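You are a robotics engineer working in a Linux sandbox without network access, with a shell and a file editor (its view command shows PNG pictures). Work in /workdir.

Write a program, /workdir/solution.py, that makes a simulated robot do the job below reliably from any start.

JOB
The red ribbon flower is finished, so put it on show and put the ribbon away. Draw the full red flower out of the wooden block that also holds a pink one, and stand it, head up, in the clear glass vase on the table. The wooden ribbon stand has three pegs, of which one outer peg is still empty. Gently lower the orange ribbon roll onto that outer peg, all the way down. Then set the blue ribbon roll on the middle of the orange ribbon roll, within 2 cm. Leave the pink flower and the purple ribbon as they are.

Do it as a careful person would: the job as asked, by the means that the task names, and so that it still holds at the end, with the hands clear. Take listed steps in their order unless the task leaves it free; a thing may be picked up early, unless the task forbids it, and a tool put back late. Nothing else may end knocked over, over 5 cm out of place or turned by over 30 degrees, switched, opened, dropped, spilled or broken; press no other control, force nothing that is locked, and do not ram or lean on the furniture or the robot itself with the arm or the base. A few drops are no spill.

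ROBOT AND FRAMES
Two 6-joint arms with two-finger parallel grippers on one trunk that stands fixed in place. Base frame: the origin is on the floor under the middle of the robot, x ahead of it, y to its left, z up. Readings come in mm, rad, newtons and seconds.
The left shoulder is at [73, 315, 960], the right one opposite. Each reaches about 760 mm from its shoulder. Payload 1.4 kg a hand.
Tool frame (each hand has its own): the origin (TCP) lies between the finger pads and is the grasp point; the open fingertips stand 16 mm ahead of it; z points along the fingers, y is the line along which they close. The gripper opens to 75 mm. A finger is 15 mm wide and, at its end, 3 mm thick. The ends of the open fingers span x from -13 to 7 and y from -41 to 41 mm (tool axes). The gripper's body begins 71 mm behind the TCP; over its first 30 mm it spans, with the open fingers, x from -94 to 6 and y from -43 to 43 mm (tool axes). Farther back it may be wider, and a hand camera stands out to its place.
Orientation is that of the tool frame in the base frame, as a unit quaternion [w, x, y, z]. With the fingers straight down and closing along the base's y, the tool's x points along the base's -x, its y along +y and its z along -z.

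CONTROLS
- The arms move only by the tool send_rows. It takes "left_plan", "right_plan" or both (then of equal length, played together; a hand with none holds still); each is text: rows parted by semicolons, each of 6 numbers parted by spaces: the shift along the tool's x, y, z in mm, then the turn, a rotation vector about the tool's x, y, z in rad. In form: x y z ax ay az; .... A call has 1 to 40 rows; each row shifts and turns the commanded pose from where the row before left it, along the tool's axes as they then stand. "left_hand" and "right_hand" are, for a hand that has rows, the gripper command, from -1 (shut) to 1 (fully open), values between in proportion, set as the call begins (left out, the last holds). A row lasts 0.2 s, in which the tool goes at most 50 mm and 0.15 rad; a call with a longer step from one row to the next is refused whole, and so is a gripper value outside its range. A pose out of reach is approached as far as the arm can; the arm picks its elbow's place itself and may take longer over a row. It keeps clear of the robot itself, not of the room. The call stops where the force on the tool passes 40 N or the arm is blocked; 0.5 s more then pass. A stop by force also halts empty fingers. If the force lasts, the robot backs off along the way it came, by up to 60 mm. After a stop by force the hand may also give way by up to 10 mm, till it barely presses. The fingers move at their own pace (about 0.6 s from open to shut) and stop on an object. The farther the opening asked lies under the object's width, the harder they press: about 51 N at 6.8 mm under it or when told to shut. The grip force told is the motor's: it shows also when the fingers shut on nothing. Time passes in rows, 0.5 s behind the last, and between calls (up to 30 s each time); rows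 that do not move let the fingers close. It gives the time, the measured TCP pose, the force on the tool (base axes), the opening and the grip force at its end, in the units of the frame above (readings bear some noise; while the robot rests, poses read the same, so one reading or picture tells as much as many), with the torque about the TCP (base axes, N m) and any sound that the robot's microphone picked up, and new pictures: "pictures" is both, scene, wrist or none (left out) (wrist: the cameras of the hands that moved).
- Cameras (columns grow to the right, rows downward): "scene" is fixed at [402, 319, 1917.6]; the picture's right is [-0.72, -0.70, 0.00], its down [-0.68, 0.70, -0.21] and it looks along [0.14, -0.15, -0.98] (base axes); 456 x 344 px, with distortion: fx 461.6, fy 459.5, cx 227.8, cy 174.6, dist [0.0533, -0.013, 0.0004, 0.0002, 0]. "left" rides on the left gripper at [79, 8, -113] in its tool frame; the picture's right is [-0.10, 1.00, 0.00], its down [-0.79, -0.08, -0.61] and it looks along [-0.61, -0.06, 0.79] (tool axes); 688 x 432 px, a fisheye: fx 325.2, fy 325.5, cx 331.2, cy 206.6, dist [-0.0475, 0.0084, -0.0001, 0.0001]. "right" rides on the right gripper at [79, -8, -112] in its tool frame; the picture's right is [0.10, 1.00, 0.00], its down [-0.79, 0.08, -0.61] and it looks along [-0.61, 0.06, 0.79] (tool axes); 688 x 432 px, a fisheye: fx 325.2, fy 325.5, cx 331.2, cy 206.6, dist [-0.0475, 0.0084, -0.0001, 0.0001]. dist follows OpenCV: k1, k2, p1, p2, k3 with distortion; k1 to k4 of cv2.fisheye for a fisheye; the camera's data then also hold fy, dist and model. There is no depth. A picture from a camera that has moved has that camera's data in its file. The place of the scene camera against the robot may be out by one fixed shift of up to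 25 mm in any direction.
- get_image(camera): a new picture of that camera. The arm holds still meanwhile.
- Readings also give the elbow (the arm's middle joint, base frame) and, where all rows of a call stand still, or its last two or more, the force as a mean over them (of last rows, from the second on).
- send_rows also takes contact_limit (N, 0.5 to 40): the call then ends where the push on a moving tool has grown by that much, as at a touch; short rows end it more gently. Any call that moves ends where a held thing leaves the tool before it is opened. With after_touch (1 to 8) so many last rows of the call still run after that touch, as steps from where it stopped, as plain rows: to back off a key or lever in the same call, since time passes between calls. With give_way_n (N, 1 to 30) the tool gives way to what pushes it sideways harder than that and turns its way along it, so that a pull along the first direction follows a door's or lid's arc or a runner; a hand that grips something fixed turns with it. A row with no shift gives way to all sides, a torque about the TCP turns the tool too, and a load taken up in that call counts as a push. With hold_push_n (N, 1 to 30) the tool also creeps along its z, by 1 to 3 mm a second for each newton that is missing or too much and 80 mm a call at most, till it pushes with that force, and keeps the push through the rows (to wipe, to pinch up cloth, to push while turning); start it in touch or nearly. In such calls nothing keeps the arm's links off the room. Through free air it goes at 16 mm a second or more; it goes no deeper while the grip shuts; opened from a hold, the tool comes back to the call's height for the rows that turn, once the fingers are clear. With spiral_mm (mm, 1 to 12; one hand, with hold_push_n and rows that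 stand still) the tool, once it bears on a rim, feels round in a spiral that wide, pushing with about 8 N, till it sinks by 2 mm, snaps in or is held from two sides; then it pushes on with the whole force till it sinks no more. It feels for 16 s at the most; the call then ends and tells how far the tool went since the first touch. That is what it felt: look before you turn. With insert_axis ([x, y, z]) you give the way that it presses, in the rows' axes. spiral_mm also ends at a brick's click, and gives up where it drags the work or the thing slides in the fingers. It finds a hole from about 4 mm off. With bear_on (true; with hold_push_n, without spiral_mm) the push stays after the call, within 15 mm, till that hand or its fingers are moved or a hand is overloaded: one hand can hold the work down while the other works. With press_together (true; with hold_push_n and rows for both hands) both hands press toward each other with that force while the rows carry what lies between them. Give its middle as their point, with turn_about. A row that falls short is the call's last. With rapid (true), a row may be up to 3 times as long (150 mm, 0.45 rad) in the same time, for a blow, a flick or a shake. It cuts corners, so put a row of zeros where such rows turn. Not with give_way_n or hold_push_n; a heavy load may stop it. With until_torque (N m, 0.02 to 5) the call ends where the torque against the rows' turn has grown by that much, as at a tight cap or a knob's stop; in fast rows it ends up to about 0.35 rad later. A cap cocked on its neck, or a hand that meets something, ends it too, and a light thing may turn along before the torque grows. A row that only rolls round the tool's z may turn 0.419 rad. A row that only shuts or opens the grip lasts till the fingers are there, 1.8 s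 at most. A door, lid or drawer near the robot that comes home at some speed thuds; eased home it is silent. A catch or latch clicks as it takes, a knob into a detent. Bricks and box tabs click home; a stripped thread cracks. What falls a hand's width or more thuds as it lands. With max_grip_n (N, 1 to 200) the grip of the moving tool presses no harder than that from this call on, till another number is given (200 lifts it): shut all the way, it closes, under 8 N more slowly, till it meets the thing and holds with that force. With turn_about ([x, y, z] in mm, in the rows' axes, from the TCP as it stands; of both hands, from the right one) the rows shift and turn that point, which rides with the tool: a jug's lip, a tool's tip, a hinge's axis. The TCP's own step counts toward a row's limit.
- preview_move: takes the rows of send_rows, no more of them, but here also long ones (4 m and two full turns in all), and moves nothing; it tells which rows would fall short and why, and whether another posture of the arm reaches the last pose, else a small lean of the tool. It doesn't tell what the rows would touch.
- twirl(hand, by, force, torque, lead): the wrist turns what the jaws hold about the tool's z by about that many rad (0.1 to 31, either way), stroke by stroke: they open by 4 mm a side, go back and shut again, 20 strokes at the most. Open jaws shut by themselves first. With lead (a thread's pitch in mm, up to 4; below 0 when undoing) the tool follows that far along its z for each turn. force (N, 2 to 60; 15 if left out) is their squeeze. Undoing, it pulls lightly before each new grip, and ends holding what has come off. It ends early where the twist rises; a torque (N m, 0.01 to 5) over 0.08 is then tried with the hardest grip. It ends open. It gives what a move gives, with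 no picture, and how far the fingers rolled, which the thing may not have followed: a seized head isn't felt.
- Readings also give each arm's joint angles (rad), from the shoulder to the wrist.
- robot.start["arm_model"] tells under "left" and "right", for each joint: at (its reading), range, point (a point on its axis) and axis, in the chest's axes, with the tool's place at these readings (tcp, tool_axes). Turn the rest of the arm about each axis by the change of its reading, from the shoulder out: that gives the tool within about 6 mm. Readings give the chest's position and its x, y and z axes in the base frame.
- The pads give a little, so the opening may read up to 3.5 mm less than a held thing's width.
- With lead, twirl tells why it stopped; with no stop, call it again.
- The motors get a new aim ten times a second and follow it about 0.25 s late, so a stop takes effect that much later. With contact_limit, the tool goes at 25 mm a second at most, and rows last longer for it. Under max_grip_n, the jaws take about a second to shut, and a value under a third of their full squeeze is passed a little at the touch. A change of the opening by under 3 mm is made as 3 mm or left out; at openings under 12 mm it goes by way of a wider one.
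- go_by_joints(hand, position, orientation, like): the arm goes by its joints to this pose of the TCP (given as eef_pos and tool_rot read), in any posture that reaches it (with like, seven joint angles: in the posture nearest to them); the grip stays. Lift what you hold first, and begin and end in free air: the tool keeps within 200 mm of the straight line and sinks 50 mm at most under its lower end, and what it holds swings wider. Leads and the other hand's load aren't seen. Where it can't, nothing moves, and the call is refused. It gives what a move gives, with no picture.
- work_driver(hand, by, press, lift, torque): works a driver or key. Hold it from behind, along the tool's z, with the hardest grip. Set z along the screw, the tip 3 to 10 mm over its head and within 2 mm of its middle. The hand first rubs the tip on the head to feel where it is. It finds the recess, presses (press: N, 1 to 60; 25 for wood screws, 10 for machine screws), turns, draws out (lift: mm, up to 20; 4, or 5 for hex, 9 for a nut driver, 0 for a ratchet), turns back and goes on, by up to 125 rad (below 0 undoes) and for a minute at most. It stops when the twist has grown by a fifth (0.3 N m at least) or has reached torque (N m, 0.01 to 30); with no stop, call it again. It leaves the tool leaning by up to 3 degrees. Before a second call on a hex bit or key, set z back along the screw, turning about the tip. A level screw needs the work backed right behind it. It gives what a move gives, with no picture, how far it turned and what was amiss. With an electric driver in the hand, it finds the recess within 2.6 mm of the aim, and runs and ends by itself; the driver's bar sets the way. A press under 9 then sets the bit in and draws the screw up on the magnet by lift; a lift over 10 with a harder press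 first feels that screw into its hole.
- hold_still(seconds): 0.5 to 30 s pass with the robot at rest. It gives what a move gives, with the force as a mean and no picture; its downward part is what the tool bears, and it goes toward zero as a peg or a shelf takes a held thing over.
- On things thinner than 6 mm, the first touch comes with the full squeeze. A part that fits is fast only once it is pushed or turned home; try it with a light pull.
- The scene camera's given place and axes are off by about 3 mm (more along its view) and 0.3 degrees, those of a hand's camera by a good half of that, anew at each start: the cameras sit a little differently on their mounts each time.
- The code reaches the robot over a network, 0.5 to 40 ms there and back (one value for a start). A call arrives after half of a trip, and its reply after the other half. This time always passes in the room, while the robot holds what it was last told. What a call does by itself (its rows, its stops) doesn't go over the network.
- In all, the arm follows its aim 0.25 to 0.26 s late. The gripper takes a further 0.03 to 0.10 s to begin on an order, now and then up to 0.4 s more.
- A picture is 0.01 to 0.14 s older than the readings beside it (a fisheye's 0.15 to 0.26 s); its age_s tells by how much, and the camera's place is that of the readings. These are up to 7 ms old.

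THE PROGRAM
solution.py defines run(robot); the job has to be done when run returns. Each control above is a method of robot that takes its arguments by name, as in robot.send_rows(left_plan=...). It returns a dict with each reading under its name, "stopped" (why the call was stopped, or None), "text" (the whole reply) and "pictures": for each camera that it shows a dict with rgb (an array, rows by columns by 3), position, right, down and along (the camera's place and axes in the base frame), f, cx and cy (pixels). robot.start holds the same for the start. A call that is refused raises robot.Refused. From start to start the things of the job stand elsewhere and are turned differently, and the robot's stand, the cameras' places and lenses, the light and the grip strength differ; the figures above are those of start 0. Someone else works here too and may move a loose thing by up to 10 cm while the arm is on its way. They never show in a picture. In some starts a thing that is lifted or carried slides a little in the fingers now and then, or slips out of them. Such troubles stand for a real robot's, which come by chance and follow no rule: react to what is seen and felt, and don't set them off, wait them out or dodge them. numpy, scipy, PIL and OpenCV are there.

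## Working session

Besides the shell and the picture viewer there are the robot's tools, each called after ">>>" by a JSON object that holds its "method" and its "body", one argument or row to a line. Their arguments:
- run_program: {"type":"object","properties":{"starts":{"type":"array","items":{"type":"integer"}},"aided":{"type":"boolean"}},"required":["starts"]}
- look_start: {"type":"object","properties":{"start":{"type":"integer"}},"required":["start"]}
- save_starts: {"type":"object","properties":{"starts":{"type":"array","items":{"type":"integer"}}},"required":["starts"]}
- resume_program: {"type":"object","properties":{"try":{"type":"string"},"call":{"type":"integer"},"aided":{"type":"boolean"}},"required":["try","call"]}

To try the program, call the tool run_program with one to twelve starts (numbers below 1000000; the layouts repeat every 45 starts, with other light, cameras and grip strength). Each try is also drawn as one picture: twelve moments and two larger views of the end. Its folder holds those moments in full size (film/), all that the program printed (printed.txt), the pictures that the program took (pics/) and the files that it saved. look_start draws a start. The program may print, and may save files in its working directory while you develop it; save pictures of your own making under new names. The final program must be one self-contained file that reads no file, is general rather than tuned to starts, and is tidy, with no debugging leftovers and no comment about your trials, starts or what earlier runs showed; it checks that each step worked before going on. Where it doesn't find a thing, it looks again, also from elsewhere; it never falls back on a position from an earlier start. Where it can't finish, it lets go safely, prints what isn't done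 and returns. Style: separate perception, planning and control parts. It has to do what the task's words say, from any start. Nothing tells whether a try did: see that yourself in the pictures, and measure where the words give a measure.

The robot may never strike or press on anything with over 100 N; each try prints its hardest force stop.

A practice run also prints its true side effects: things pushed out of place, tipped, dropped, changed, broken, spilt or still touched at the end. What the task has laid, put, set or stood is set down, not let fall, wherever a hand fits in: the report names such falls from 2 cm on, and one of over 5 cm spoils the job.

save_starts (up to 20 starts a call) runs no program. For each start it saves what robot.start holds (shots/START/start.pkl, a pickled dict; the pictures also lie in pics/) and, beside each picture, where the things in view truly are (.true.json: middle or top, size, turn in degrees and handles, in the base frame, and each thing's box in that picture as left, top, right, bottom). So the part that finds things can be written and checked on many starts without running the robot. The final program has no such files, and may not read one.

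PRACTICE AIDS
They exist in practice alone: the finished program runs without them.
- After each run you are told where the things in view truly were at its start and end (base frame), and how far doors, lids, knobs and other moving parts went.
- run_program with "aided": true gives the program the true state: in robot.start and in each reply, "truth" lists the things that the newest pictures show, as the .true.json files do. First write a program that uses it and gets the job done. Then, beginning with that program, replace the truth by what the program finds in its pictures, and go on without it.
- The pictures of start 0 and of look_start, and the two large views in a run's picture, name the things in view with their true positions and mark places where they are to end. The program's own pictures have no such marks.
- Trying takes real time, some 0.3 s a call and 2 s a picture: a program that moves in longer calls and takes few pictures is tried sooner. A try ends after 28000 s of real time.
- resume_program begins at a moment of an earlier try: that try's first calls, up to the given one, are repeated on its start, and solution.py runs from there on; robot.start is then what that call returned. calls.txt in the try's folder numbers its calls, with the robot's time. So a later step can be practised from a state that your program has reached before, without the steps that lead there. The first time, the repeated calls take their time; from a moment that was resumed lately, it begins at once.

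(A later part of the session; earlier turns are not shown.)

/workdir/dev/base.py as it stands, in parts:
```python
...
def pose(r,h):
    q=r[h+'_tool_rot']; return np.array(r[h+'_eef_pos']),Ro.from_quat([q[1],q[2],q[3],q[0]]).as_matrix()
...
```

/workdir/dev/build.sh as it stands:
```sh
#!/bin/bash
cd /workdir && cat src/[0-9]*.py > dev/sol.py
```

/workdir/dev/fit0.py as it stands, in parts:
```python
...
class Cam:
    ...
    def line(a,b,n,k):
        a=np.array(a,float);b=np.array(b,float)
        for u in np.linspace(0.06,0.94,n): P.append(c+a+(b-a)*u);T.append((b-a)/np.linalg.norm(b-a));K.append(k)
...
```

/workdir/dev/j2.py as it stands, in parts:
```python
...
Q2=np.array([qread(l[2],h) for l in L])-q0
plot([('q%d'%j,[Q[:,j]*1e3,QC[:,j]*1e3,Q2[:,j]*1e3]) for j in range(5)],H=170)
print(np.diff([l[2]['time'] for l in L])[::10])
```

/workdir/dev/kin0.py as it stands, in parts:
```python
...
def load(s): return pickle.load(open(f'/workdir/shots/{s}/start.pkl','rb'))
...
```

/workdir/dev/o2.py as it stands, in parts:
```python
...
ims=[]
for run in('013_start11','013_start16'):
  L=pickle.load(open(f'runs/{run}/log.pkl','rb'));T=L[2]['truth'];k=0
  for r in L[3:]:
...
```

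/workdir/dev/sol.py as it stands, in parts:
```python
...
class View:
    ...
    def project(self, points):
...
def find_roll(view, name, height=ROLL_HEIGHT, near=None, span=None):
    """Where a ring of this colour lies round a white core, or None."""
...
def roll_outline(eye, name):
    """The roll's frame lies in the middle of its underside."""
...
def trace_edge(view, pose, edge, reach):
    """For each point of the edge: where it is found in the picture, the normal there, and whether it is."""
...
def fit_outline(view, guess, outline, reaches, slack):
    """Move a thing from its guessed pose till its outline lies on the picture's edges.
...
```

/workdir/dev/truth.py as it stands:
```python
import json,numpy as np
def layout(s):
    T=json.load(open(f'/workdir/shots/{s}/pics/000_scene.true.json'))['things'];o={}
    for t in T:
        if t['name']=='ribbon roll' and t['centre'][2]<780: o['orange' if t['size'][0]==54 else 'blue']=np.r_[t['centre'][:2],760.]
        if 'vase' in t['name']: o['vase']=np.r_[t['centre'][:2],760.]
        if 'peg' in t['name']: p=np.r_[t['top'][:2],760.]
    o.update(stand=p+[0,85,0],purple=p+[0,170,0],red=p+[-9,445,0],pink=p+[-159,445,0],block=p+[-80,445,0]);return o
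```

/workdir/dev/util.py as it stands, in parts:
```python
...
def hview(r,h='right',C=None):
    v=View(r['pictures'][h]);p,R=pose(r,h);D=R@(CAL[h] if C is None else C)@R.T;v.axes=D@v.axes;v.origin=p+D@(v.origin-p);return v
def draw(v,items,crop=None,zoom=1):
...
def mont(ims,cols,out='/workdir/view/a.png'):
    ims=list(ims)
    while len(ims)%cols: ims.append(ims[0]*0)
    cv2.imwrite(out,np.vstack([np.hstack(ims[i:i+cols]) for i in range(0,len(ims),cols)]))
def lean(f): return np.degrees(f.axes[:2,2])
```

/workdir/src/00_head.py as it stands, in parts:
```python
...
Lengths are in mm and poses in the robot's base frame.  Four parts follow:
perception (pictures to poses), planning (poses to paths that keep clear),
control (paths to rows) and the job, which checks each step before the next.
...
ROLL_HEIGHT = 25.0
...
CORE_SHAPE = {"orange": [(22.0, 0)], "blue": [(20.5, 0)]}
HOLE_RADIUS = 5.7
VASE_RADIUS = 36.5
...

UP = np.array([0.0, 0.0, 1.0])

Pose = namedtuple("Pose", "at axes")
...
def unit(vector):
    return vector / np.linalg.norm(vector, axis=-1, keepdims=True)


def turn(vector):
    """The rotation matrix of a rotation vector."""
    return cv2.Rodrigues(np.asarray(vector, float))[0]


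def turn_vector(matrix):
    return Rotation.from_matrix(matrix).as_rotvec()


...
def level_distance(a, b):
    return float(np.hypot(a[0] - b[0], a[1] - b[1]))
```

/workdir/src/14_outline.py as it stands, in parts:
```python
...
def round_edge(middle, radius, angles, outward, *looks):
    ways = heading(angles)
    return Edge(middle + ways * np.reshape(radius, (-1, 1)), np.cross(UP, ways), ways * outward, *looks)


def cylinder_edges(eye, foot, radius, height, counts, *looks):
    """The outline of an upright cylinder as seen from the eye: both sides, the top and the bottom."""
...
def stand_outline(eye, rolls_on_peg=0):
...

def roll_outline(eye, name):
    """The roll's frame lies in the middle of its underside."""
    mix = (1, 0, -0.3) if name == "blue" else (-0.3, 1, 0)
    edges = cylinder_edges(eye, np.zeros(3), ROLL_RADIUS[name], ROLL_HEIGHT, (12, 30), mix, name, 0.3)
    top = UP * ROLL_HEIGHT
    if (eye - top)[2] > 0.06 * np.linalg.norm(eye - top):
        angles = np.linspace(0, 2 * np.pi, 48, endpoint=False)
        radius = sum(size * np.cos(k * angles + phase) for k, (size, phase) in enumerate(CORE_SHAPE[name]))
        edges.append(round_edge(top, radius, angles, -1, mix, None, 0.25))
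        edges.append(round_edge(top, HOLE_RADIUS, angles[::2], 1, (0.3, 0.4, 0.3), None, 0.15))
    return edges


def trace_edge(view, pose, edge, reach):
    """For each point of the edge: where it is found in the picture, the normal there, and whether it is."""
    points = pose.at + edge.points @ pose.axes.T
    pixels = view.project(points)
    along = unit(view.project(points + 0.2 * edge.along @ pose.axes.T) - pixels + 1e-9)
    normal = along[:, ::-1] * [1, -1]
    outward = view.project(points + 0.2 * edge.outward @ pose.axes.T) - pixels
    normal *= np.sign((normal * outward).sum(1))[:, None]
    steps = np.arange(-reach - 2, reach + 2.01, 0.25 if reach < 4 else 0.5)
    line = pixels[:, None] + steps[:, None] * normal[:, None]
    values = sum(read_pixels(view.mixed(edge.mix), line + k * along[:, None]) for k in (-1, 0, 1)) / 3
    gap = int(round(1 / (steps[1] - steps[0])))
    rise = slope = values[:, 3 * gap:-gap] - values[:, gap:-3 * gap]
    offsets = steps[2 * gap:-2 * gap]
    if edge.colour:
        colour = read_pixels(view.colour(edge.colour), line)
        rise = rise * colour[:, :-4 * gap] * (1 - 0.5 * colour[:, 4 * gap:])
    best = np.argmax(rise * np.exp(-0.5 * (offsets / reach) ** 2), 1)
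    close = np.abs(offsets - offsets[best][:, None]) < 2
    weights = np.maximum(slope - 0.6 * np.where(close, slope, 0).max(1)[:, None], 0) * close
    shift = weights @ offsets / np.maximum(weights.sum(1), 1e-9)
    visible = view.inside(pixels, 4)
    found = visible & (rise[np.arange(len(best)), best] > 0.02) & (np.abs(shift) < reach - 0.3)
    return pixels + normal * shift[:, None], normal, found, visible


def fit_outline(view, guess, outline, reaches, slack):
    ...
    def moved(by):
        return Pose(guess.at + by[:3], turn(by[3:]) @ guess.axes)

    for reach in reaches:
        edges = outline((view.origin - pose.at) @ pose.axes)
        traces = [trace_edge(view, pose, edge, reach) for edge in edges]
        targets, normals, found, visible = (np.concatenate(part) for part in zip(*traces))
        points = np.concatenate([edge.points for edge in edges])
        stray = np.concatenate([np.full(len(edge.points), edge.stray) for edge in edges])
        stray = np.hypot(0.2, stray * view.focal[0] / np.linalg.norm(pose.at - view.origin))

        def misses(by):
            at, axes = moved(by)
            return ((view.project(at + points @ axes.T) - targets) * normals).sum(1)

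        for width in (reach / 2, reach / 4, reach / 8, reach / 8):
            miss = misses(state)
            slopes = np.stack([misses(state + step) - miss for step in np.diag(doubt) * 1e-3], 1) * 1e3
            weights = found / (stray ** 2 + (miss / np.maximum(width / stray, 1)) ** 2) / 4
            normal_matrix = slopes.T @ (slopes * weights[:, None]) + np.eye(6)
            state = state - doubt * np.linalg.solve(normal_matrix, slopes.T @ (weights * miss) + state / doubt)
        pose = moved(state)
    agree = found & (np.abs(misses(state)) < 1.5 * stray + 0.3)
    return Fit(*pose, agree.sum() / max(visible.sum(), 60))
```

```bash
cd /workdir && sed -i 's/^STAND_HALF = .*/STAND_HALF = np.array([129.6, 42.2])/; s/^STAND_HEIGHT = .*/STAND_HEIGHT = 16.2/; s/^BEVEL = .*/BEVEL = 3.0/; s/^PEG_TOP = .*/PEG_TOP = 94.7/' src/00_head.py && dev/build.sh && cat > dev/t_roll.py <<'E'
from util import *
from base import plot
import sol
V={'orange':[],'blue':[]}
for run in('013_start11','013_start16'):
  L=pickle.load(open(f'runs/{run}/log.pkl','rb'));T=L[2]['truth'];k=0
  for r in L[3:]:
    if 'right' not in r['pictures']: continue
    size,name=(54,'orange') if k<5 else (57,'blue');k+=1
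    t=[t for t in T if t['name']=='ribbon roll' and t['size'][0]==size][0];v=hview(r)
    at=find_roll(v,name,near=np.array(t['centre']),span=120)
    if at is None: print('miss',run,k);continue
    V[name].append([v,Pose(at,turn(UP*np.radians(t['yaw']))),t])
ims=[];panels=[]
for name in V:
  for it in range(3):
    D=[]
    for x in V[name]:
        v,g,t=x;ol=lambda e:roll_outline(e,name)
        f=fit_outline(v,g,ol,(10,6,4,3,3),(10,.03,.0001))
        if it==2: print(name,g.at-t['centre'],f.at-t['centre'],lean(f),f.support);ims.append(draw(v,[(f,ol)],(f.at+UP*12,150),1.8))
        for j,e in enumerate(ol((v.origin-f.at)@f.axes)):
            if j<2: continue
            tg,n,ok,_=trace_edge(v,f,e,3.9);P=f.at+e.points@f.axes.T;w=unit(e.points*[1,1,0]);u=v.project(P);k=((v.project(P+w@f.axes.T*.1)-u)*n).sum(1)*10
            d=((tg-u)*n).sum(1)/k+np.hypot(*e.points.T[:2]);D.append(np.c_[np.full(len(d),j),np.arctan2(w[:,1],w[:,0]),d,abs(k)][ok])
    D=np.vstack(D)
    for j,nm in((2,'top'),(3,'bot'),(4,'core'),(5,'hole')):
        d=D[D[:,0]==j];K=5 if j==4 else 2;A=np.column_stack([np.ones(len(d))]+[g(k*d[:,1]) for k in range(1,K+1) for g in(np.cos,np.sin)])
        c=least_squares(lambda c:(A@c-d[:,2])*d[:,3],np.r_[np.median(d[:,2]),np.zeros(2*K)],loss='cauchy',f_scale=.5).x
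        sh=[(round(c[0],2),0)]+[(round(np.hypot(c[2*k-1],c[2*k]),2),round(-np.arctan2(c[2*k],c[2*k-1]),2)) for k in range(1,K+1)]
        if j==4: sol.CORE_SHAPE[name]=sh
        if it==2:
            print(nm,np.array(sh).tolist(),np.median(abs(A@c-d[:,2])));im=np.full((170,675,3),255,np.uint8)
            for a,r in zip(d[:,1],d[:,2]): cv2.circle(im,(int((a+np.pi)/2/np.pi*675),int(85-(r-c[0])*35)),1,(0,0,0),-1)
            for q in(-2,-1,0,1,2): cv2.line(im,(0,85+q*35),(675,85+q*35),(255,200,200))
            cv2.putText(im,name+nm,(3,14),0,.5,(0,0,255));panels.append(im)
mont(ims,5);mont([panels[i] for i in(0,4,1,5,2,6,3,7)],2,'view/b.png')
E
python3 dev/t_roll.py
```

```text
orange [ -4.  -2. -12.] [ -2.89  -3.98 -10.04] [-0.08  6.4 ] 0.7884615384615384
orange [ -6.  -2. -12.] [ -1.62  -1.73 -12.72] [0.71 1.12] 0.8525641025641025
orange [ -4.  -6. -12.] [  0.28  -2.86 -14.33] [-0.85  0.22] 0.8076923076923077
orange [ -6.   2. -12.] [ -1.25   0.53 -12.67] [1.03 0.98] 0.8076923076923077
orange [ -6.  -4. -12.] [  0.78  -2.54 -14.49] [-0.32  1.35] 0.7756410256410257
orange [ -2.  -6. -12.] [-2.4  -7.07 -6.85] [1.75 6.46] 0.7884615384615384
orange [ -2.  -6. -12.] [-0.57 -4.47 -9.56] [-0.04  1.05] 0.8653846153846154
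orange [  0.  -6. -12.] [  1.36  -4.85 -11.56] [-1.57  1.06] 0.8333333333333334
orange [ -4.   0. -12.] [ -0.59  -2.57 -11.82] [0.06 2.2 ] 0.7884615384615384
orange [ -4.  -4. -12.] [  0.13  -5.12 -12.47] [-0.61  2.36] 0.8141025641025641
top [[27.52, 0.0], [1.28, -1.47], [0.81, -3.13]] 0.15055385662607534
bot [[27.35, 0.0], [0.74, -1.19], [0.27, -2.79]] 0.1360517770233578
core [[21.58, 0.0], [1.0, -1.44], [0.69, 2.26], [0.36, -1.2], [0.19, 1.37], [0.16, -2.94]] 0.09982719507117643
hole [[5.76, 0.0], [0.07, 1.6], [0.02, -0.7]] 0.095733253256999
blue [ -4.  -4. -12.] [ -2.74  -2.35 -11.86] [-0.74 -0.35] 0.967948717948718
blue [ -4.  -2. -12.] [ -2.27  -0.19 -11.38] [-0.5   0.86] 0.9166666666666666
blue [  0.  -4. -12.] [  1.14  -1.32 -12.81] [-1.28 -0.03] 0.9551282051282052
blue [ -4.   2. -12.] [ -0.04   1.31 -13.5 ] [-0.92  1.31] 0.9358974358974359
blue [ -2.  -4. -12.] [  2.54   0.41 -13.67] [-1.28  0.71] 0.9423076923076923
blue [  6.  -4. -12.] [ 5.63 -5.19 -6.11] [-1.43  1.02] 0.9487179487179487
blue [  2.  -4. -12.] [ 2.52 -4.26 -9.03] [-1.23  1.33] 0.9358974358974359
blue [  2.  -2. -12.] [ 2.74 -1.87 -9.61] [-1.78  0.14] 0.9294871794871795
blue [ -2.   0. -12.] [  0.17  -0.6  -10.03] [-1.12  1.86] 0.9487179487179487
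blue [  2.  -2. -12.] [  3.69  -2.04 -11.09] [-2.18  1.35] 0.967948717948718
top [[28.3, 0.0], [0.39, -0.97], [0.47, -0.85]] 0.1857186370197752
bot [[28.43, 0.0], [0.32, -1.48], [0.14, -2.74]] 0.12034142606431963
core [[20.53, 0.0], [0.24, 1.76], [0.07, 0.05], [0.09, -1.4], [0.08, 2.95], [0.19, 2.32]] 0.10895116169425734
hole [[5.8, 0.0], [0.05, -2.11], [0.03, -2.7]] 0.0998919035568071
```

View /workdir/view/a.png

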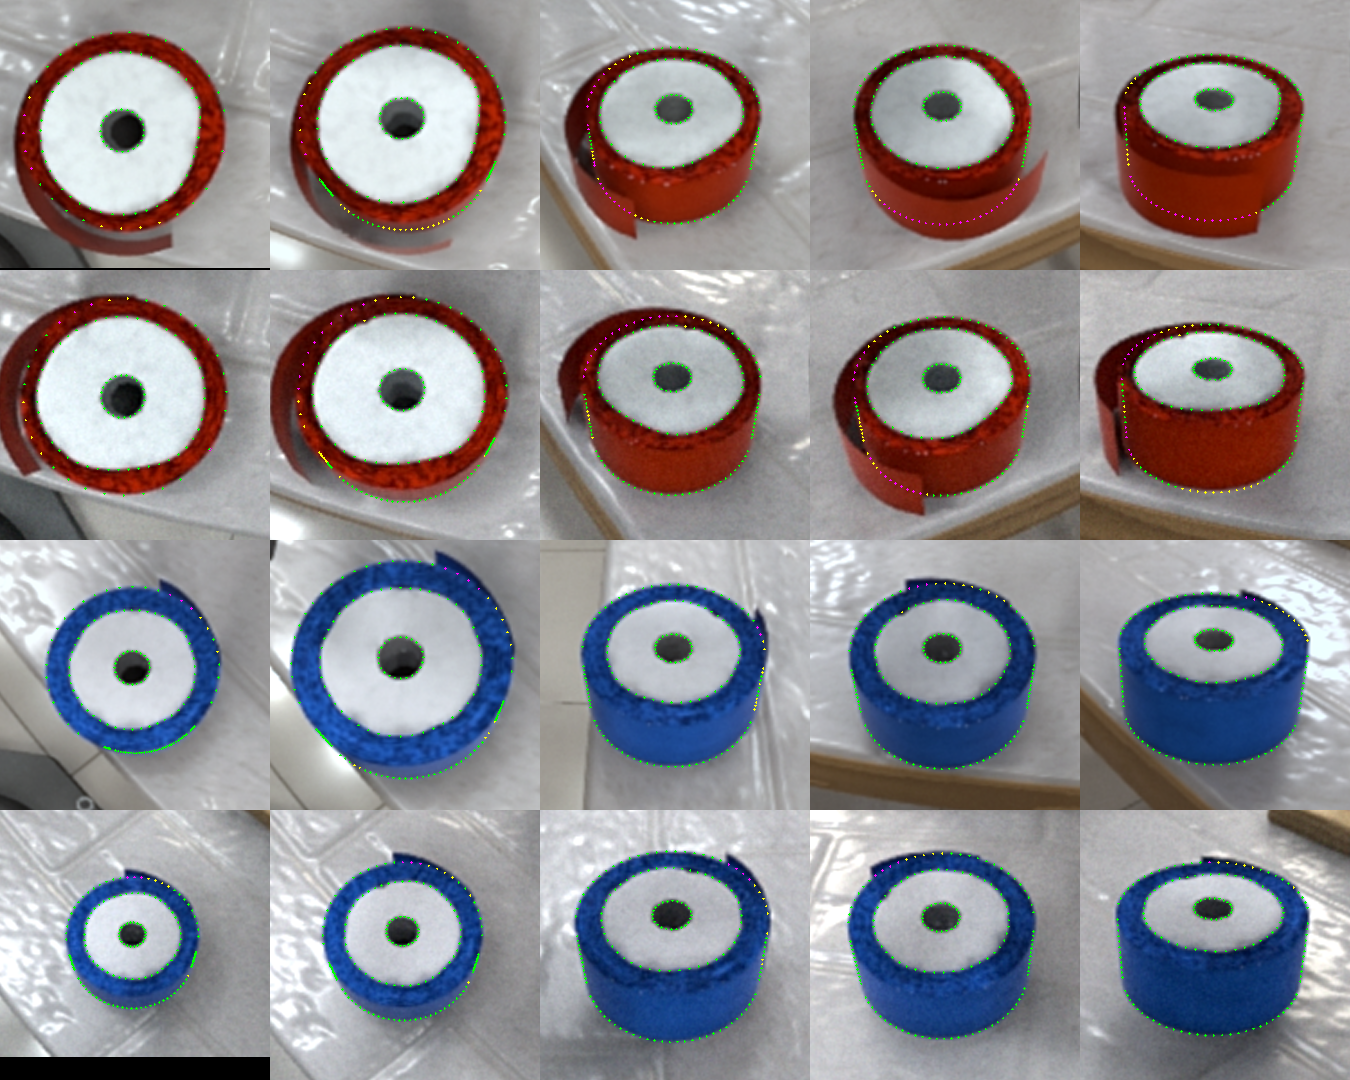

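View /workdir/view/b.png

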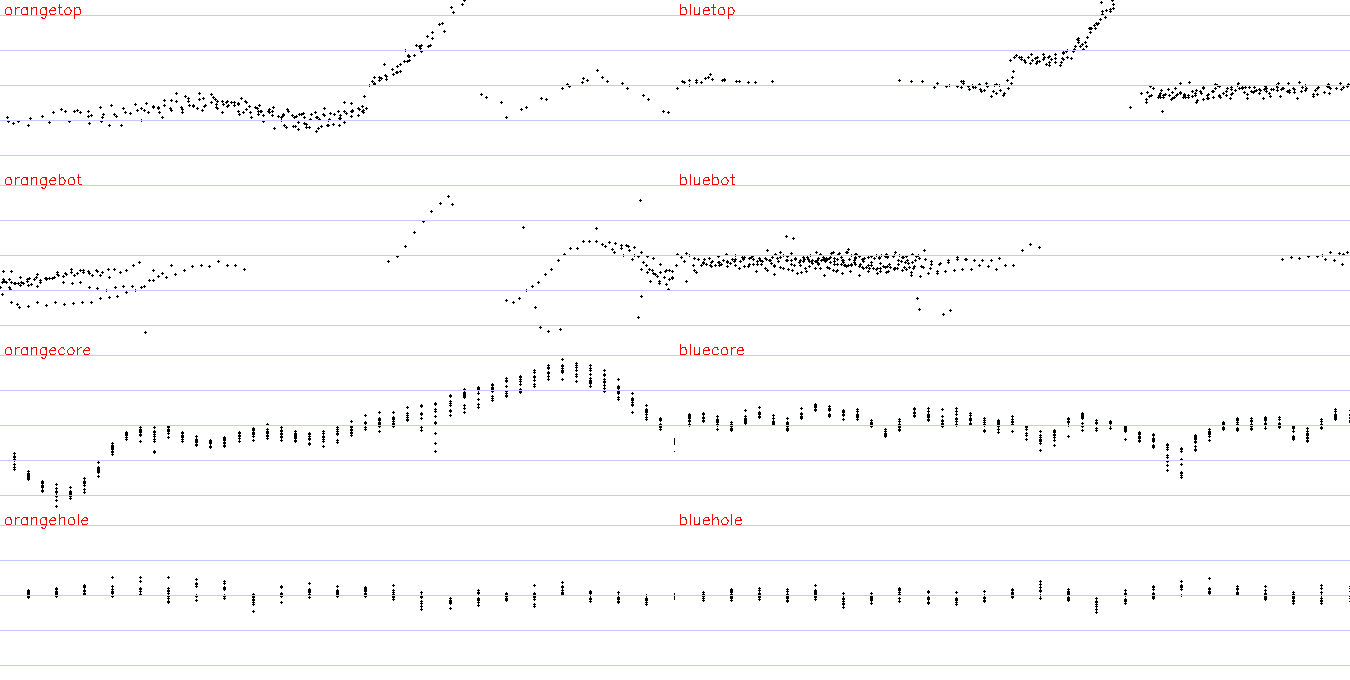

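```bash
cd /workdir && python3 - <<'E'
s=open('src/14_outline.py').read()
a=s.index('def roll_outline');b=s.index('def trace_edge')
s=s[:a]+'''def roll_outline(eye, name):
    """The roll's frame lies in the middle of its underside."""
    roll = ROLLS[name]
    edges = []
    for edge in cylinder_edges(eye, np.zeros(3), roll.radius, ROLL_HEIGHT, (12, 30), roll.mix, name, 0.15):
        ways = unit(edge.points * [1, 1, 0])
        angles = np.degrees(np.arctan2(ways[:, 1], ways[:, 0]))
        bulge = np.interp(angles, (0, roll.end_arc), (0.7, roll.end_gap), left=0, right=0)
        edges.append(edge._replace(points=edge.points + ways * bulge[:, None], stray=edge.stray + 0.4 * bulge))
    top = UP * ROLL_HEIGHT
    if (eye - top)[2] > 0.06 * np.linalg.norm(eye - top):
        angles = np.linspace(0, 2 * np.pi, 48, endpoint=False)
        radius = sum(size * np.cos(k * angles + phase) for k, (size, phase) in enumerate(roll.core))
        edges.append(round_edge(top, radius, angles, -1, roll.mix, None, 0.15))
        edges.append(round_edge(top, HOLE_RADIUS, angles[::2], 1, (0.3, 0.4, 0.3), None, 0.15))
    return edges


'''+s[b:]
s=s.replace('np.full(len(edge.points), edge.stray)','np.zeros(len(edge.points)) + edge.stray')
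s=s.replace('np.abs(misses(state)) < 1.5 * stray + 0.3','np.abs(misses(state)) < np.minimum(2 * stray, 2)')
s+='''def fit_roll(view, name, guess, turns, slack):
    """The roll's pose; which way its loose end points is tried at these turns from the guess."""
    def outline(eye):
        return roll_outline(eye, name)

    rough = fit_outline(view, guess, outline, (12, 8, 5), (*slack, 0.01))
    fits = [fit_outline(view, Pose(rough.at, rough.axes @ turn(UP * by)), outline, (5, 3), (*slack, 0.2))
            for by in turns]
    best = max(fits, key=lambda fit: fit.support)
    return fit_outline(view, best, outline, (3, 2.5), (*slack, 0.2))


'''
open('src/14_outline.py','w').write(s)
s=open('src/00_head.py').read()
import re
s=re.sub(r'ROLL_RADIUS = .*\nCORE_SHAPE = .*\n','',s)
s=s.replace('HOLE_RADIUS = 5.7','HOLE_RADIUS = 5.75')
s=s.replace('UP = np.array','''# A roll's radius; the arc in degrees that its loose end covers, and how far that stands off at last;
# its core's outline as a Fourier series; and the mix of R, G and B in which its ribbon is darkest.
Roll = namedtuple("Roll", "radius end_arc end_gap core mix")
ROLLS = {
    "orange": Roll(26.8, 140, 8.5, [(21.58, 0), (1.0, -1.18), (0.69, 2.78), (0.36, -0.41), (0.19, 2.42), (0.16, -1.63)],
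                   (-0.3, 1, 0)),
    "blue": Roll(28.3, 70, 3.5, [(20.53, 0), (0.24, 1.76)], (1, 0, -0.3)),
}

UP = np.array''')
open('src/00_head.py','w').write(s)
s=open('dev/t_roll.py').read()
s=s.replace("t['yaw'])))","t['yaw']+(15 if name=='orange' else 0))))").replace("sol.CORE_SHAPE[name]=sh","sol.ROLLS[name]=sol.ROLLS[name]._replace(core=sh)").replace('range(3)','range(5)').replace('it==2','it==4')
s=s.replace("if it==4: print(name,g.at-t['centre'],f.at-t['centre'],lean(f),f.support)","if it==4: t0=time.time();f2=fit_roll(v,name,Pose(g.at,np.eye(3)),np.arange(0,6.28,.52),(10,.03));print(name,f.at-t['centre'],lean(f),'%.2f'%f.support,f2.at-f.at,np.degrees(turn_vector(f.axes.T@f2.axes)),'%.2f %.1f'%(f2.support,time.time()-t0))")
open('dev/t_roll.py','w').write(s)
E
dev/build.sh; python3 dev/t_roll.py
```

```text
orange [ -2.1   -3.88 -10.74] [-1.91  6.25] 0.78 [-0.25 -0.14 -0.1 ] [ 0.44  0.51 -7.86] 0.77 0.3
orange [ -1.32  -1.53 -13.28] [0.51 0.71] 0.79 [-0.24 -0.21  1.06] [ -0.18   0.02 -16.59] 0.72 0.3
orange [  0.42  -2.76 -14.57] [-0.86  0.34] 0.87 [ 0.34  0.11 -0.28] [ -0.63  -0.28 -11.47] 0.84 0.3
orange [ -0.19  -0.3  -13.86] [0.76 1.91] 0.94 [-0.53  0.28  0.57] [0.25 0.02 6.55] 0.87 0.3
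orange [  1.11  -2.54 -14.7 ] [-0.32  1.46] 0.98 [-0.19 -0.07  0.13] [0.   0.42 7.35] 0.94 0.3
orange [-2.28 -7.32 -7.42] [1.53 7.01] 0.78 [-0.79  0.41 -0.11] [ 1.05  1.7  -9.8 ] 0.75 0.3
orange [ -0.37  -4.7  -10.11] [-0.08  1.53] 0.88 [-0.12  0.08  0.27] [ 0.1  -0.05 -7.07] 0.83 0.3
orange [  1.48  -4.78 -11.89] [-1.5   1.27] 0.91 [0.09 0.15 0.08] [ 0.31 -0.11 21.22] 0.76 0.3
orange [ -0.42  -2.77 -12.08] [0.13 2.42] 0.85 [ 0.08 -0.21 -0.08] [-0.49 -0.13 -6.64] 0.87 0.3
orange [  0.97  -5.15 -13.02] [-0.7   2.66] 0.78 [ 0.43 -0.22 -0.46] [ -1.25   0.6  -17.13] 0.81 0.3
top [[29.3, 0.0], [3.79, -1.84], [1.52, 2.6]] 0.1630700186814149
bot [[29.59, 0.0], [4.17, -0.87], [1.5, -1.77]] 0.217928110900111
core [[21.66, 0.0], [1.07, -1.2], [0.69, 2.79], [0.37, -0.39], [0.19, 2.44], [0.15, -1.65]] 0.08299882561024852
hole [[5.78, 0.0], [0.03, 2.1], [0.02, -0.31]] 0.10196273544791756
blue [ -2.89  -2.25 -12.59] [-0.32 -0.46] 0.94 [ 0.08 -0.01  0.04] [ 0.15 -0.21  6.91] 0.99 0.3
blue [ -2.3   -0.14 -11.72] [-0.3   1.01] 0.95 [ 0.03 -0.04  0.01] [-0.02 -0.19  7.71] 0.90 0.3
blue [  0.93  -0.69 -13.53] [-0.86 -0.17] 0.99 [ 0.03  0.49 -0.68] [-0.16 -0.12  7.78] 0.95 0.3
blue [ -0.04   1.31 -13.77] [-0.43  1.43] 0.97 [ 0.2   0.01 -0.22] [-0.06 -0.07 11.54] 0.96 0.3
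blue [  2.55   0.53 -13.82] [-0.96  0.77] 0.99 [ 1.06  1.08 -1.09] [-0.18 -0.03 10.72] 0.70 0.3
blue [ 5.7  -5.12 -6.92] [-1.2   1.35] 0.97 [ 0.04 -0.03 -0.06] [ -0.04  -0.1  -15.6 ] 0.94 0.3
blue [ 2.54 -4.24 -9.53] [-1.    1.61] 0.97 [ 0.02 -0.03 -0.  ] [ -0.    -0.08 -15.35] 0.95 0.4
blue [  2.6   -1.5  -10.09] [-1.55  0.22] 0.99 [-0.01  0.36 -0.39] [ -0.04   0.01 -14.14] 0.93 0.3
blue [  0.18  -0.66 -10.29] [-0.64  2.15] 0.97 [ 0.4   0.1  -0.74] [ -0.29   0.39 -21.8 ] 0.87 0.3
blue [  3.61  -2.01 -11.22] [-1.76  1.58] 0.98 [ 0.84  0.89 -0.85] [-0.05  0.01 20.04] 0.69 0.3
top [[28.41, 0.0], [0.48, -0.99], [0.49, -0.98]] 0.19038817198793545
bot [[28.57, 0.0], [0.49, -1.17], [0.17, -2.44]] 0.10281299499819774
core [[20.62, 0.0], [0.21, 1.67], [0.06, -0.65], [0.09, -1.39], [0.08, 2.98], [0.2, 2.31]] 0.1145105175546739
hole [[5.83, 0.0], [0.06, -1.74], [0.04, -2.51]] 0.10335360666728866
```

```bash
cd /workdir && python3 - <<'E'
s=open('src/14_outline.py').read()
s=s.replace('''        edges.append(round_edge(top, radius, angles, -1, roll.mix, None, 0.15))
''','''        core = round_edge(top, radius, angles, -1, roll.mix, None, 0.15)
        edges.append(core._replace(along=unit(np.roll(core.points, -1, 0) - np.roll(core.points, 1, 0))))
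''')
s=s.replace('''    rough = fit_outline(view, guess, outline, (12, 8, 5), (*slack, 0.01))
    fits = [fit_outline(view, Pose(rough.at, rough.axes @ turn(UP * by)), outline, (5, 3), (*slack, 0.2))
            for by in turns]
    best = max(fits, key=lambda fit: fit.support)
    return fit_outline(view, best, outline, (3, 2.5), (*slack, 0.2))
''','''    fits = [fit_outline(view, Pose(guess.at, guess.axes @ turn(UP * by)), outline, (12, 7, 4, 3), (*slack, 0.1))
            for by in turns]
    return fit_outline(view, max(fits, key=lambda fit: fit.support), outline, (3, 2.5), (*slack, 0.1))
''')
open('src/14_outline.py','w').write(s)
s=open('src/00_head.py').read()
s=s.replace("[(21.58, 0), (1.0, -1.18), (0.69, 2.78), (0.36, -0.41), (0.19, 2.42), (0.16, -1.63)]","[(21.66, 0), (1.07, -1.2), (0.69, 2.8), (0.37, -0.4), (0.19, 2.4), (0.15, -1.6)]").replace("[(20.53, 0), (0.24, 1.76)]","[(20.6, 0), (0.21, 1.7)]").replace('5.75','5.8')
open('src/00_head.py','w').write(s)
E
dev/build.sh
cat > dev/t_held.py <<'E'
from util import *
from truth import layout
ims=[]
for run,s in(('009_start15',15),('007_start1',1)):
  L=pickle.load(open(f'runs/{run}/log.pkl','rb'));T=layout(s)
  for i,r in enumerate(L[1:]):
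    if 'right' not in r['pictures']: continue
    p,R=pose(r,'right');v=hview(r)
    if r['right_gripper_width']>60: continue
    c=[t for t in r['truth'] if t['name']=='ribbon roll' and np.linalg.norm(t['centre']-p)<22]
    if not c: continue
    t=c[0];name='orange' if t['size'][0]<56 else 'blue'
    f=fit_roll(v,name,Pose(p-UP*20,np.eye(3)),np.arange(0,6.28,.35),(6,.06));it=[(f,lambda e:roll_outline(e,name))]
    txt='%d %s rel %s yaw %.0f/%.0f tilt %s/%d sup %.2f'%(i,name,(f.at+f.axes[:,2]*12.5-p).round(1),np.degrees(turn_vector(f.axes)[2])-(15 if name=='orange' else 0),t['yaw'],lean(f).round(1),t['tilt'],f.support)
    pg=[x for x in r['truth'] if 'peg' in x['name']]
    if pg and level_distance(p,T['stand']-[0,85,0])<30:
        ol=lambda e:stand_outline(e,int(name=='blue'));g=fit_outline(v,Pose(T['stand'],turn(UP*np.pi/2)),ol,(24,16,10,6,4,2.5,2.5),(12,.04,.08));it.append((g,ol))
        rel=(f.at+f.axes[:,2]*12.5-g.at)@g.axes+[85,0,0];rel=np.array([-rel[1],rel[0],rel[2]+760])
        txt+=' | %.2f off %s true %s tilt %s'%(g.support,rel.round(1),np.array(t['centre'])-np.array(pg[0]['top'])*[1,1,0],np.degrees(g.axes.T@f.axes[:,2])[:2].round(1))
    print(txt);ims.append(draw(v,it,(p-UP*30,330),1))
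mont(ims[::max(1,len(ims)//12)][:12],4)
E
python3 dev/t_held.py
```

```text
Traceback (most recent call last):
  File "/workdir/dev/t_held.py", line 8, in <module>
    p,R=pose(r,'right');v=hview(r)
        ~~~~^^^^^^^^^^^
  File "/workdir/dev/base.py", line 5, in pose
    q=r[h+'_tool_rot']; return np.array(r[h+'_eef_pos']),Ro.from_quat([q[1],q[2],q[3],q[0]]).as_matrix()
      ~^^^^^^^^^^^^^^^
KeyError: 'right_tool_rot'
```

View /workdir/view/a.png

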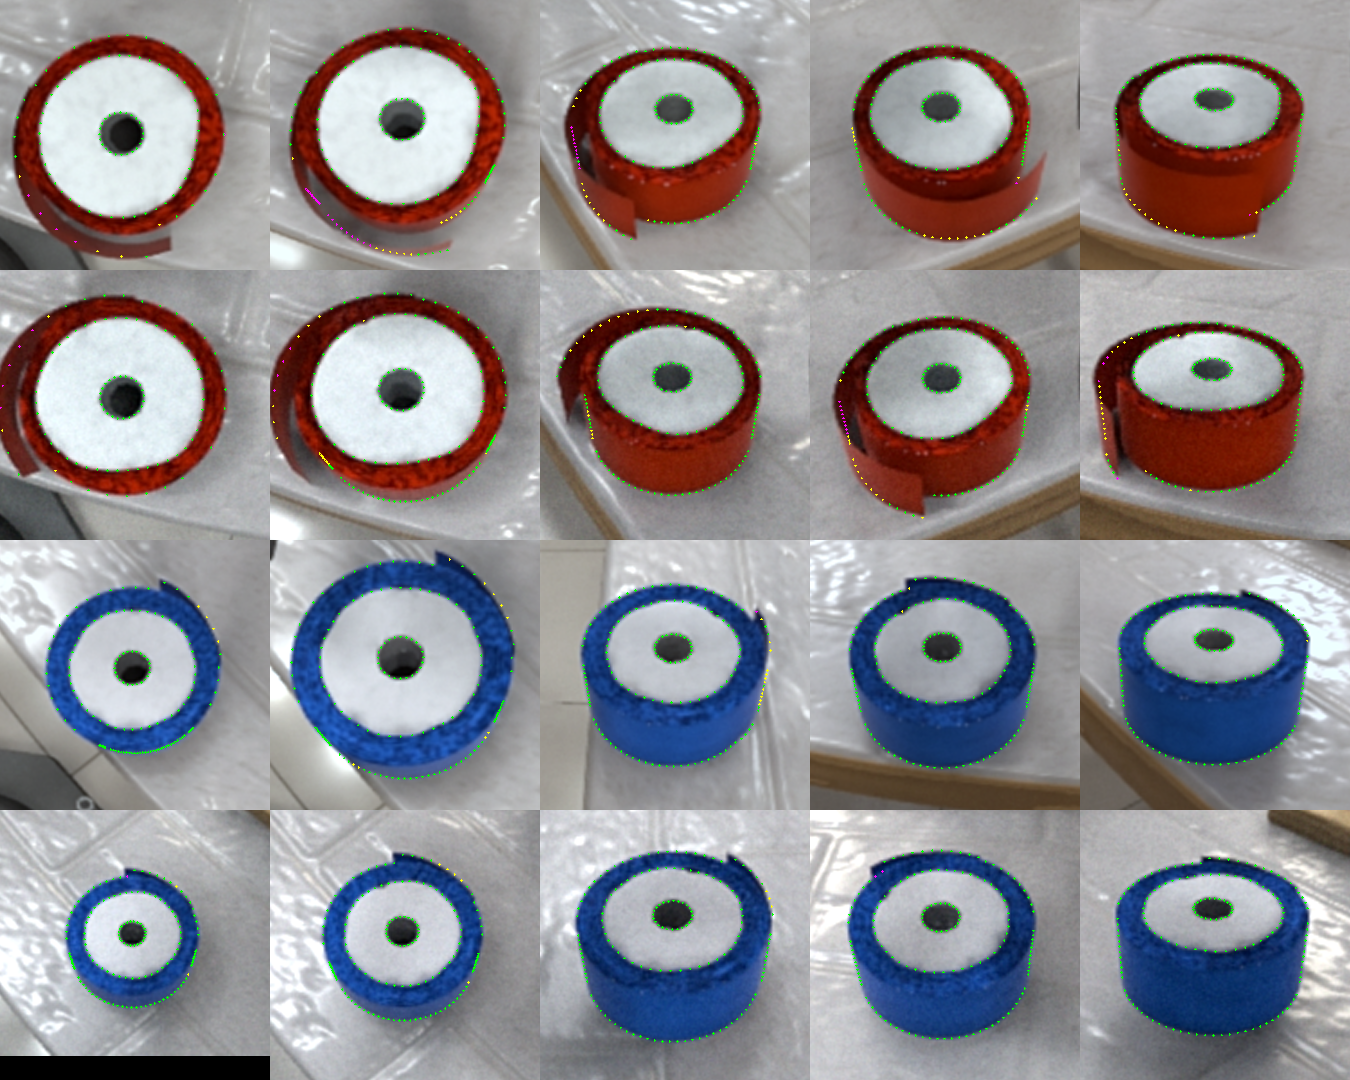

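```bash
cd /workdir && sed -i "s/^  for i,r in enumerate(L\[1:\]):/  for i,r in enumerate(L[1:]):\n    r=L[i+1]={**L[i],**r}/" dev/t_held.py && python3 dev/t_held.py
```

```text
12 orange rel [-14.6  -2.4  -5.4] yaw 44/46 tilt [-1.5  0.6]/1 sup 0.76
13 orange rel [-14.5  -2.3  -5.5] yaw 43/46 tilt [-0.6  0.7]/1 sup 0.72
14 orange rel [-14.6  -3.2  -5.1] yaw 47/50 tilt [0.2 1.3]/2 sup 0.69 | 0.88 off [-11.8  -5.5 896.2] true [-13.  -6. 897.] tilt [ 1.5 -1.2]
18 orange rel [-14.7  -3.2  -4.8] yaw 47/51 tilt [1.4 1.7]/3 sup 0.75 | 0.83 off [  1.2   1.4 876.5] true [  0.   1. 877.] tilt [ 1.9 -2.4]
25 orange rel [-14.6  -3.6  -4.6] yaw 47/51 tilt [2.1 2.1]/4 sup 0.71 | 0.84 off [  0.7   1.6 874.2] true [  0.   1. 875.] tilt [ 2.3 -3.1]
32 orange rel [-14.7  -3.7  -4.7] yaw 47/51 tilt [1.9 2.3]/4 sup 0.71 | 0.83 off [  0.9   0.9 871.8] true [  0.   1. 873.] tilt [ 2.6 -2.9]
36 orange rel [-14.7  -3.7  -4.7] yaw 47/51 tilt [2.2 2.5]/5 sup 0.73 | 0.81 off [  1.2   0.5 869. ] true [  0.   0. 870.] tilt [ 2.8 -3.2]
45 orange rel [-14.4  -3.5  -4.6] yaw 47/51 tilt [2.5 2.3]/5 sup 0.70 | 0.76 off [  1.2   1.1 864.4] true [ -1.   1. 864.] tilt [ 2.7 -3.5]
56 orange rel [-14.7  -3.1  -5.1] yaw 47/51 tilt [1.1 1.7]/3 sup 0.71 | 0.75 off [  2.    1.4 858.3] true [  1.   1. 859.] tilt [ 2.1 -2.2]
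67 orange rel [-15.   -3.5  -4.8] yaw 48/51 tilt [1.2 1.7]/3 sup 0.72 | 0.68 off [  0.6  -0.1 789.3] true [  0.   0. 790.] tilt [ 2.1 -2.3]
83 blue rel [-6.9 -3.3 -5.9] yaw 137/143 tilt [-2.5 -1.8]/1 sup 0.86
84 blue rel [-6.9 -3.  -5.6] yaw 139/142 tilt [-1.1 -0.5]/1 sup 0.80
85 blue rel [-8.4 -0.6 -5.4] yaw 117/124 tilt [-0.5 -0. ]/1 sup 0.83 | 0.82 off [ -8.7   0.5 893. ] true [-10.   0. 894.] tilt [ 0.2 -0.4]
94 blue rel [-10.9  -1.5  -4.6] yaw 162/124 tilt [ 1.2 -0.1]/2 sup 0.78 | 0.79 off [  0.7  -0.2 876.5] true [  2.   0. 877.] tilt [ 0.2 -2.2]
100 blue rel [-8.  -0.7 -5.2] yaw 102/124 tilt [1.5 0.3]/3 sup 0.76 | 0.78 off [  2.7   0.2 873.5] true [  1.   0. 875.] tilt [ 0.5 -2.5]
109 blue rel [-7.8 -0.6 -5.5] yaw 125/124 tilt [1.7 0.2]/4 sup 0.74 | 0.76 off [  2.7  -0.1 870.1] true [  1.  -1. 871.] tilt [ 0.5 -2.8]
112 blue rel [-8.3 -0.9 -5.2] yaw 103/124 tilt [1.5 0.1]/3 sup 0.78 | 0.76 off [  3.   -0.1 870. ] true [  1.  -1. 870.] tilt [ 0.4 -2.5]
114 blue rel [-11.   -1.5  -4.3] yaw -180/124 tilt [2. 0.]/3 sup 0.74 | 0.76 off [ -0.4  -0.9 868.8] true [  1.  -1. 869.] tilt [ 0.4 -3.1]
125 blue rel [-7.6 -0.7 -5.9] yaw 126/124 tilt [-0.2 -0.5]/1 sup 0.73 | 0.75 off [  4.5  -0.5 866.2] true [  2.  -1. 867.] tilt [-0.2 -0.5]
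12 orange rel [ 1.9 -0.7 -5.2] yaw -149/-132 tilt [0.1 1.4]/1 sup 0.81
13 orange rel [ 2.1 -0.2 -5. ] yaw -154/-132 tilt [1.8 1. ]/2 sup 0.79
14 orange rel [ 2.9 -0.1 -5.6] yaw -131/-115 tilt [-1.4  1.6]/2 sup 0.77 | 0.87 off [  4.4  -1.3 897.7] true [  2.  -2. 899.] tilt [1.3 1.3]
23 orange rel [ 2.5 -0.3 -5.3] yaw -130/-115 tilt [-0.1  1.5]/2 sup 0.79 | 0.86 off [  5.1   1.5 878.4] true [  3.   1. 879.] tilt [ 1.3 -0.1]
26 orange rel [ 2.5 -0.2 -5.3] yaw -131/-115 tilt [-0.5  1.3]/2 sup 0.81 | 0.85 off [  5.5   1.4 872.9] true [  3.   1. 874.] tilt [1.2 0.3]
35 orange rel [ 2.7  0.2 -5.2] yaw -130/-115 tilt [-0.2  1.6]/2 sup 0.81 | 0.85 off [  6.2   0.2 872.3] true [  4.  -1. 873.] tilt [ 1.4 -0.1]
39 orange rel [ 2.5 -0.  -5.1] yaw -132/-115 tilt [-0.3  1.5]/2 sup 0.81 | 0.84 off [  6.    0.2 870.7] true [  3.  -1. 872.] tilt [ 1.3 -0. ]
40 orange rel [ 3.5 -0.6 -3.9] yaw -118/-116 tilt [-5.8  4.5]/8 sup 0.69 | 0.83 off [  6.8   0.9 868. ] true [  4.   1. 868.] tilt [4.4 5.9]
41 orange rel [ 2.8 -0.9 -3.2] yaw -94/-116 tilt [-4.3  4.7]/6 sup 0.86 | 0.82 off [  6.7   0.7 868.2] true [  4.   1. 868.] tilt [4.7 4.3]
42 orange rel [ 2.4 -1.  -3.1] yaw -114/-115 tilt [-4.3  4.7]/6 sup 0.90 | 0.83 off [  6.8   0.8 868.2] true [  5.   2. 868.] tilt [4.6 4.4]
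43 orange rel [ 1.9 -1.  -2.1] yaw -133/-112 tilt [5.3 4.3]/6 sup 0.67
65 blue rel [-4.4 -2.6 -6.7] yaw -78/-140 tilt [-0.1 -3.2]/3 sup 0.83
66 blue rel [-0.5 -1.7 -9.8] yaw -80/-133 tilt [-7.  -4.4]/8 sup 0.82
67 blue rel [-0.2 -0.9 -8.2] yaw -18/-153 tilt [-13.3  -0.6]/13 sup 0.74 | 0.70 off [-18.3   2.3 891.7] true [-20.   1. 893.] tilt [-0.1 13.2]
76 blue rel [-0.4 -0.9 -8.4] yaw -119/-154 tilt [-11.5  -0.3]/11 sup 0.81 | 0.68 off [-17.6   0.8 876.2] true [-20.  -1. 877.] tilt [ 0.1 11.2]
85 blue rel [-0.7 -0.8 -8.4] yaw -100/-153 tilt [-11.4  -0.5]/11 sup 0.81 | 0.68 off [-15.7   1.1 874.6] true [-18.  -1. 875.] tilt [ 0.  11.2]
89 blue rel [-0.5 -0.9 -8.6] yaw -120/-154 tilt [-11.7  -0. ]/11 sup 0.80 | 0.67 off [-16.   -0.3 871.7] true [-18.  -2. 872.] tilt [ 0.4 11.5]
96 blue rel [-0.8 -0.8 -8.4] yaw -101/-154 tilt [-11.3  -0.4]/11 sup 0.79 | 0.68 off [-17.3   0.5 870.5] true [-19.  -1. 871.] tilt [ 0.1 11. ]
97 blue rel [-0.4 -1.  -8.6] yaw -119/-154 tilt [-11.8  -0.4]/11 sup 0.81 | 0.66 off [-14.5   0.6 866.1] true [-17.  -1. 867.] tilt [ 0.2 11.6]
98 blue rel [ 0.1 -0.9 -8.4] yaw -119/-154 tilt [-13.   -0.6]/13 sup 0.79 | 0.66 off [-14.    1.  864.4] true [-16.  -1. 865.] tilt [ 0.2 12.9]
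99 blue rel [-0.2 -0.7 -8.2] yaw -99/-154 tilt [-14.6  -0.5]/14 sup 0.79 | 0.66 off [-14.1   1.5 864.1] true [-16.   0. 865.] tilt [ 0.8 14.5]
100 blue rel [ 0.1 -0.8 -8.6] yaw -117/-153 tilt [-16.4  -0.5]/16 sup 0.81 | 0.66 off [-13.9   1.9 863.7] true [-16.   0. 864.] tilt [ 1.3 16.3]
101 blue rel [ 0.7 -1.2 -8.6] yaw -98/-153 tilt [-18.3  -0.3]/18 sup 0.79
102 blue rel [ 1.  -0.9 -8.2] yaw -117/-153 tilt [-20.4  -0.4]/21 sup 0.78
103 blue rel [ 1.3 -0.8 -8.4] yaw -118/-153 tilt [-22.1  -0.5]/23 sup 0.75
104 blue rel [ 1.6 -0.9 -8. ] yaw -117/-152 tilt [-24.5  -0.5]/25 sup 0.77
105 blue rel [-0.3 -1.1 -8.6] yaw -116/-152 tilt [-31.7  -0.8]/33 sup 0.74 | 0.08 off [-68.2  35.2 777.1] true [-73.  -4. 786.] tilt [17.1 30.3]
```

View /workdir/view/a.png

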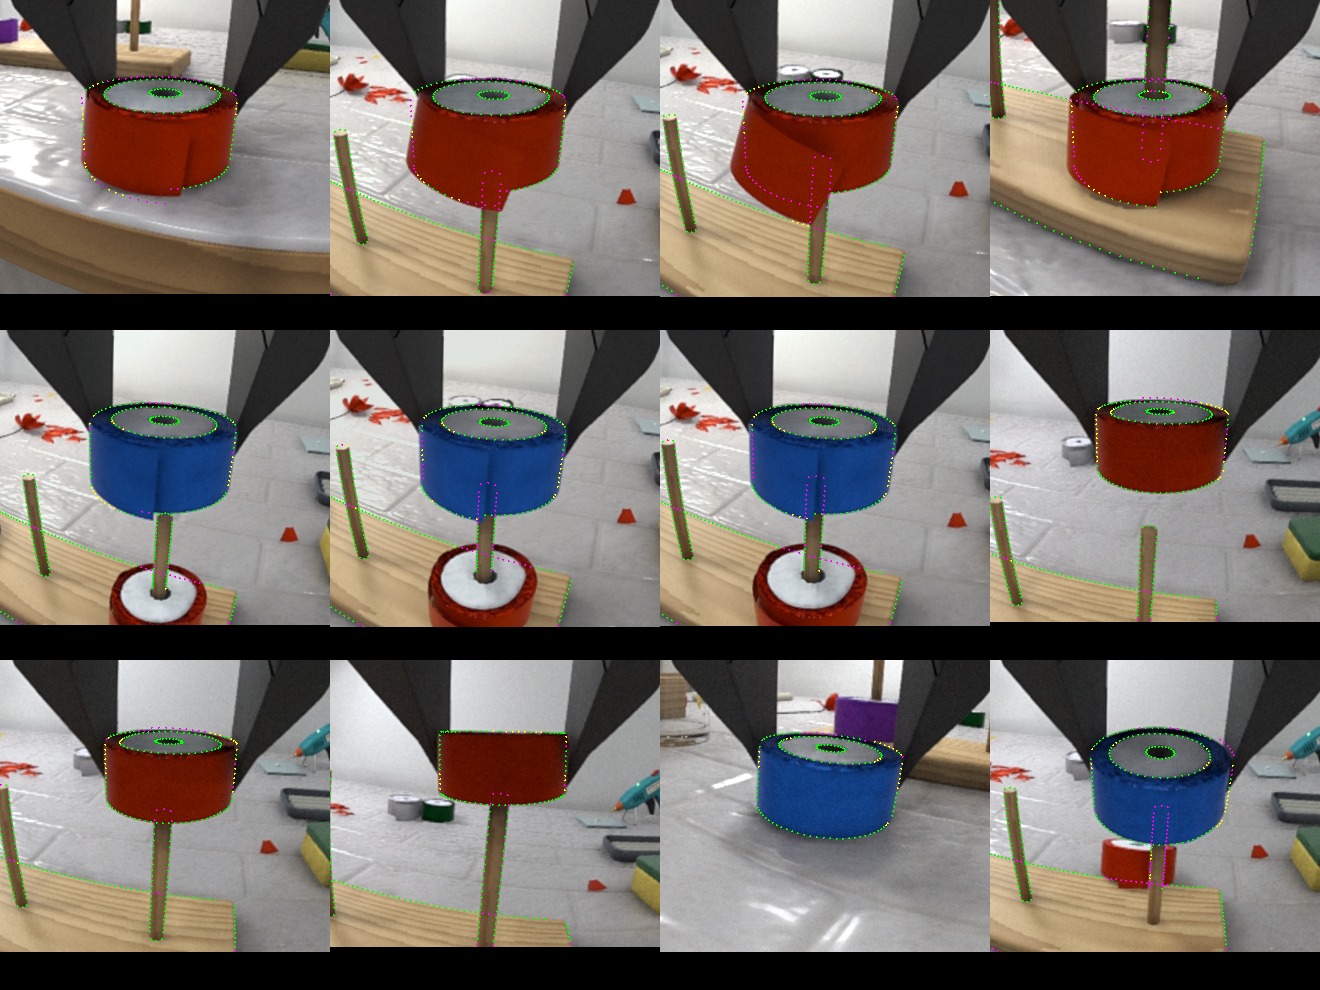

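```bash
cd /workdir && sed -i "s/ims.append(draw(v,it,(p-UP\*30,330),1))/ims.append(draw(v,it,(f.at+UP*10,150),4.5))/; s/^mont(.*/mont([ims[i] for i in(6,15,23,33)],2)/" dev/t_held.py && python3 dev/t_held.py >/dev/null
```

```text
(no output)
```

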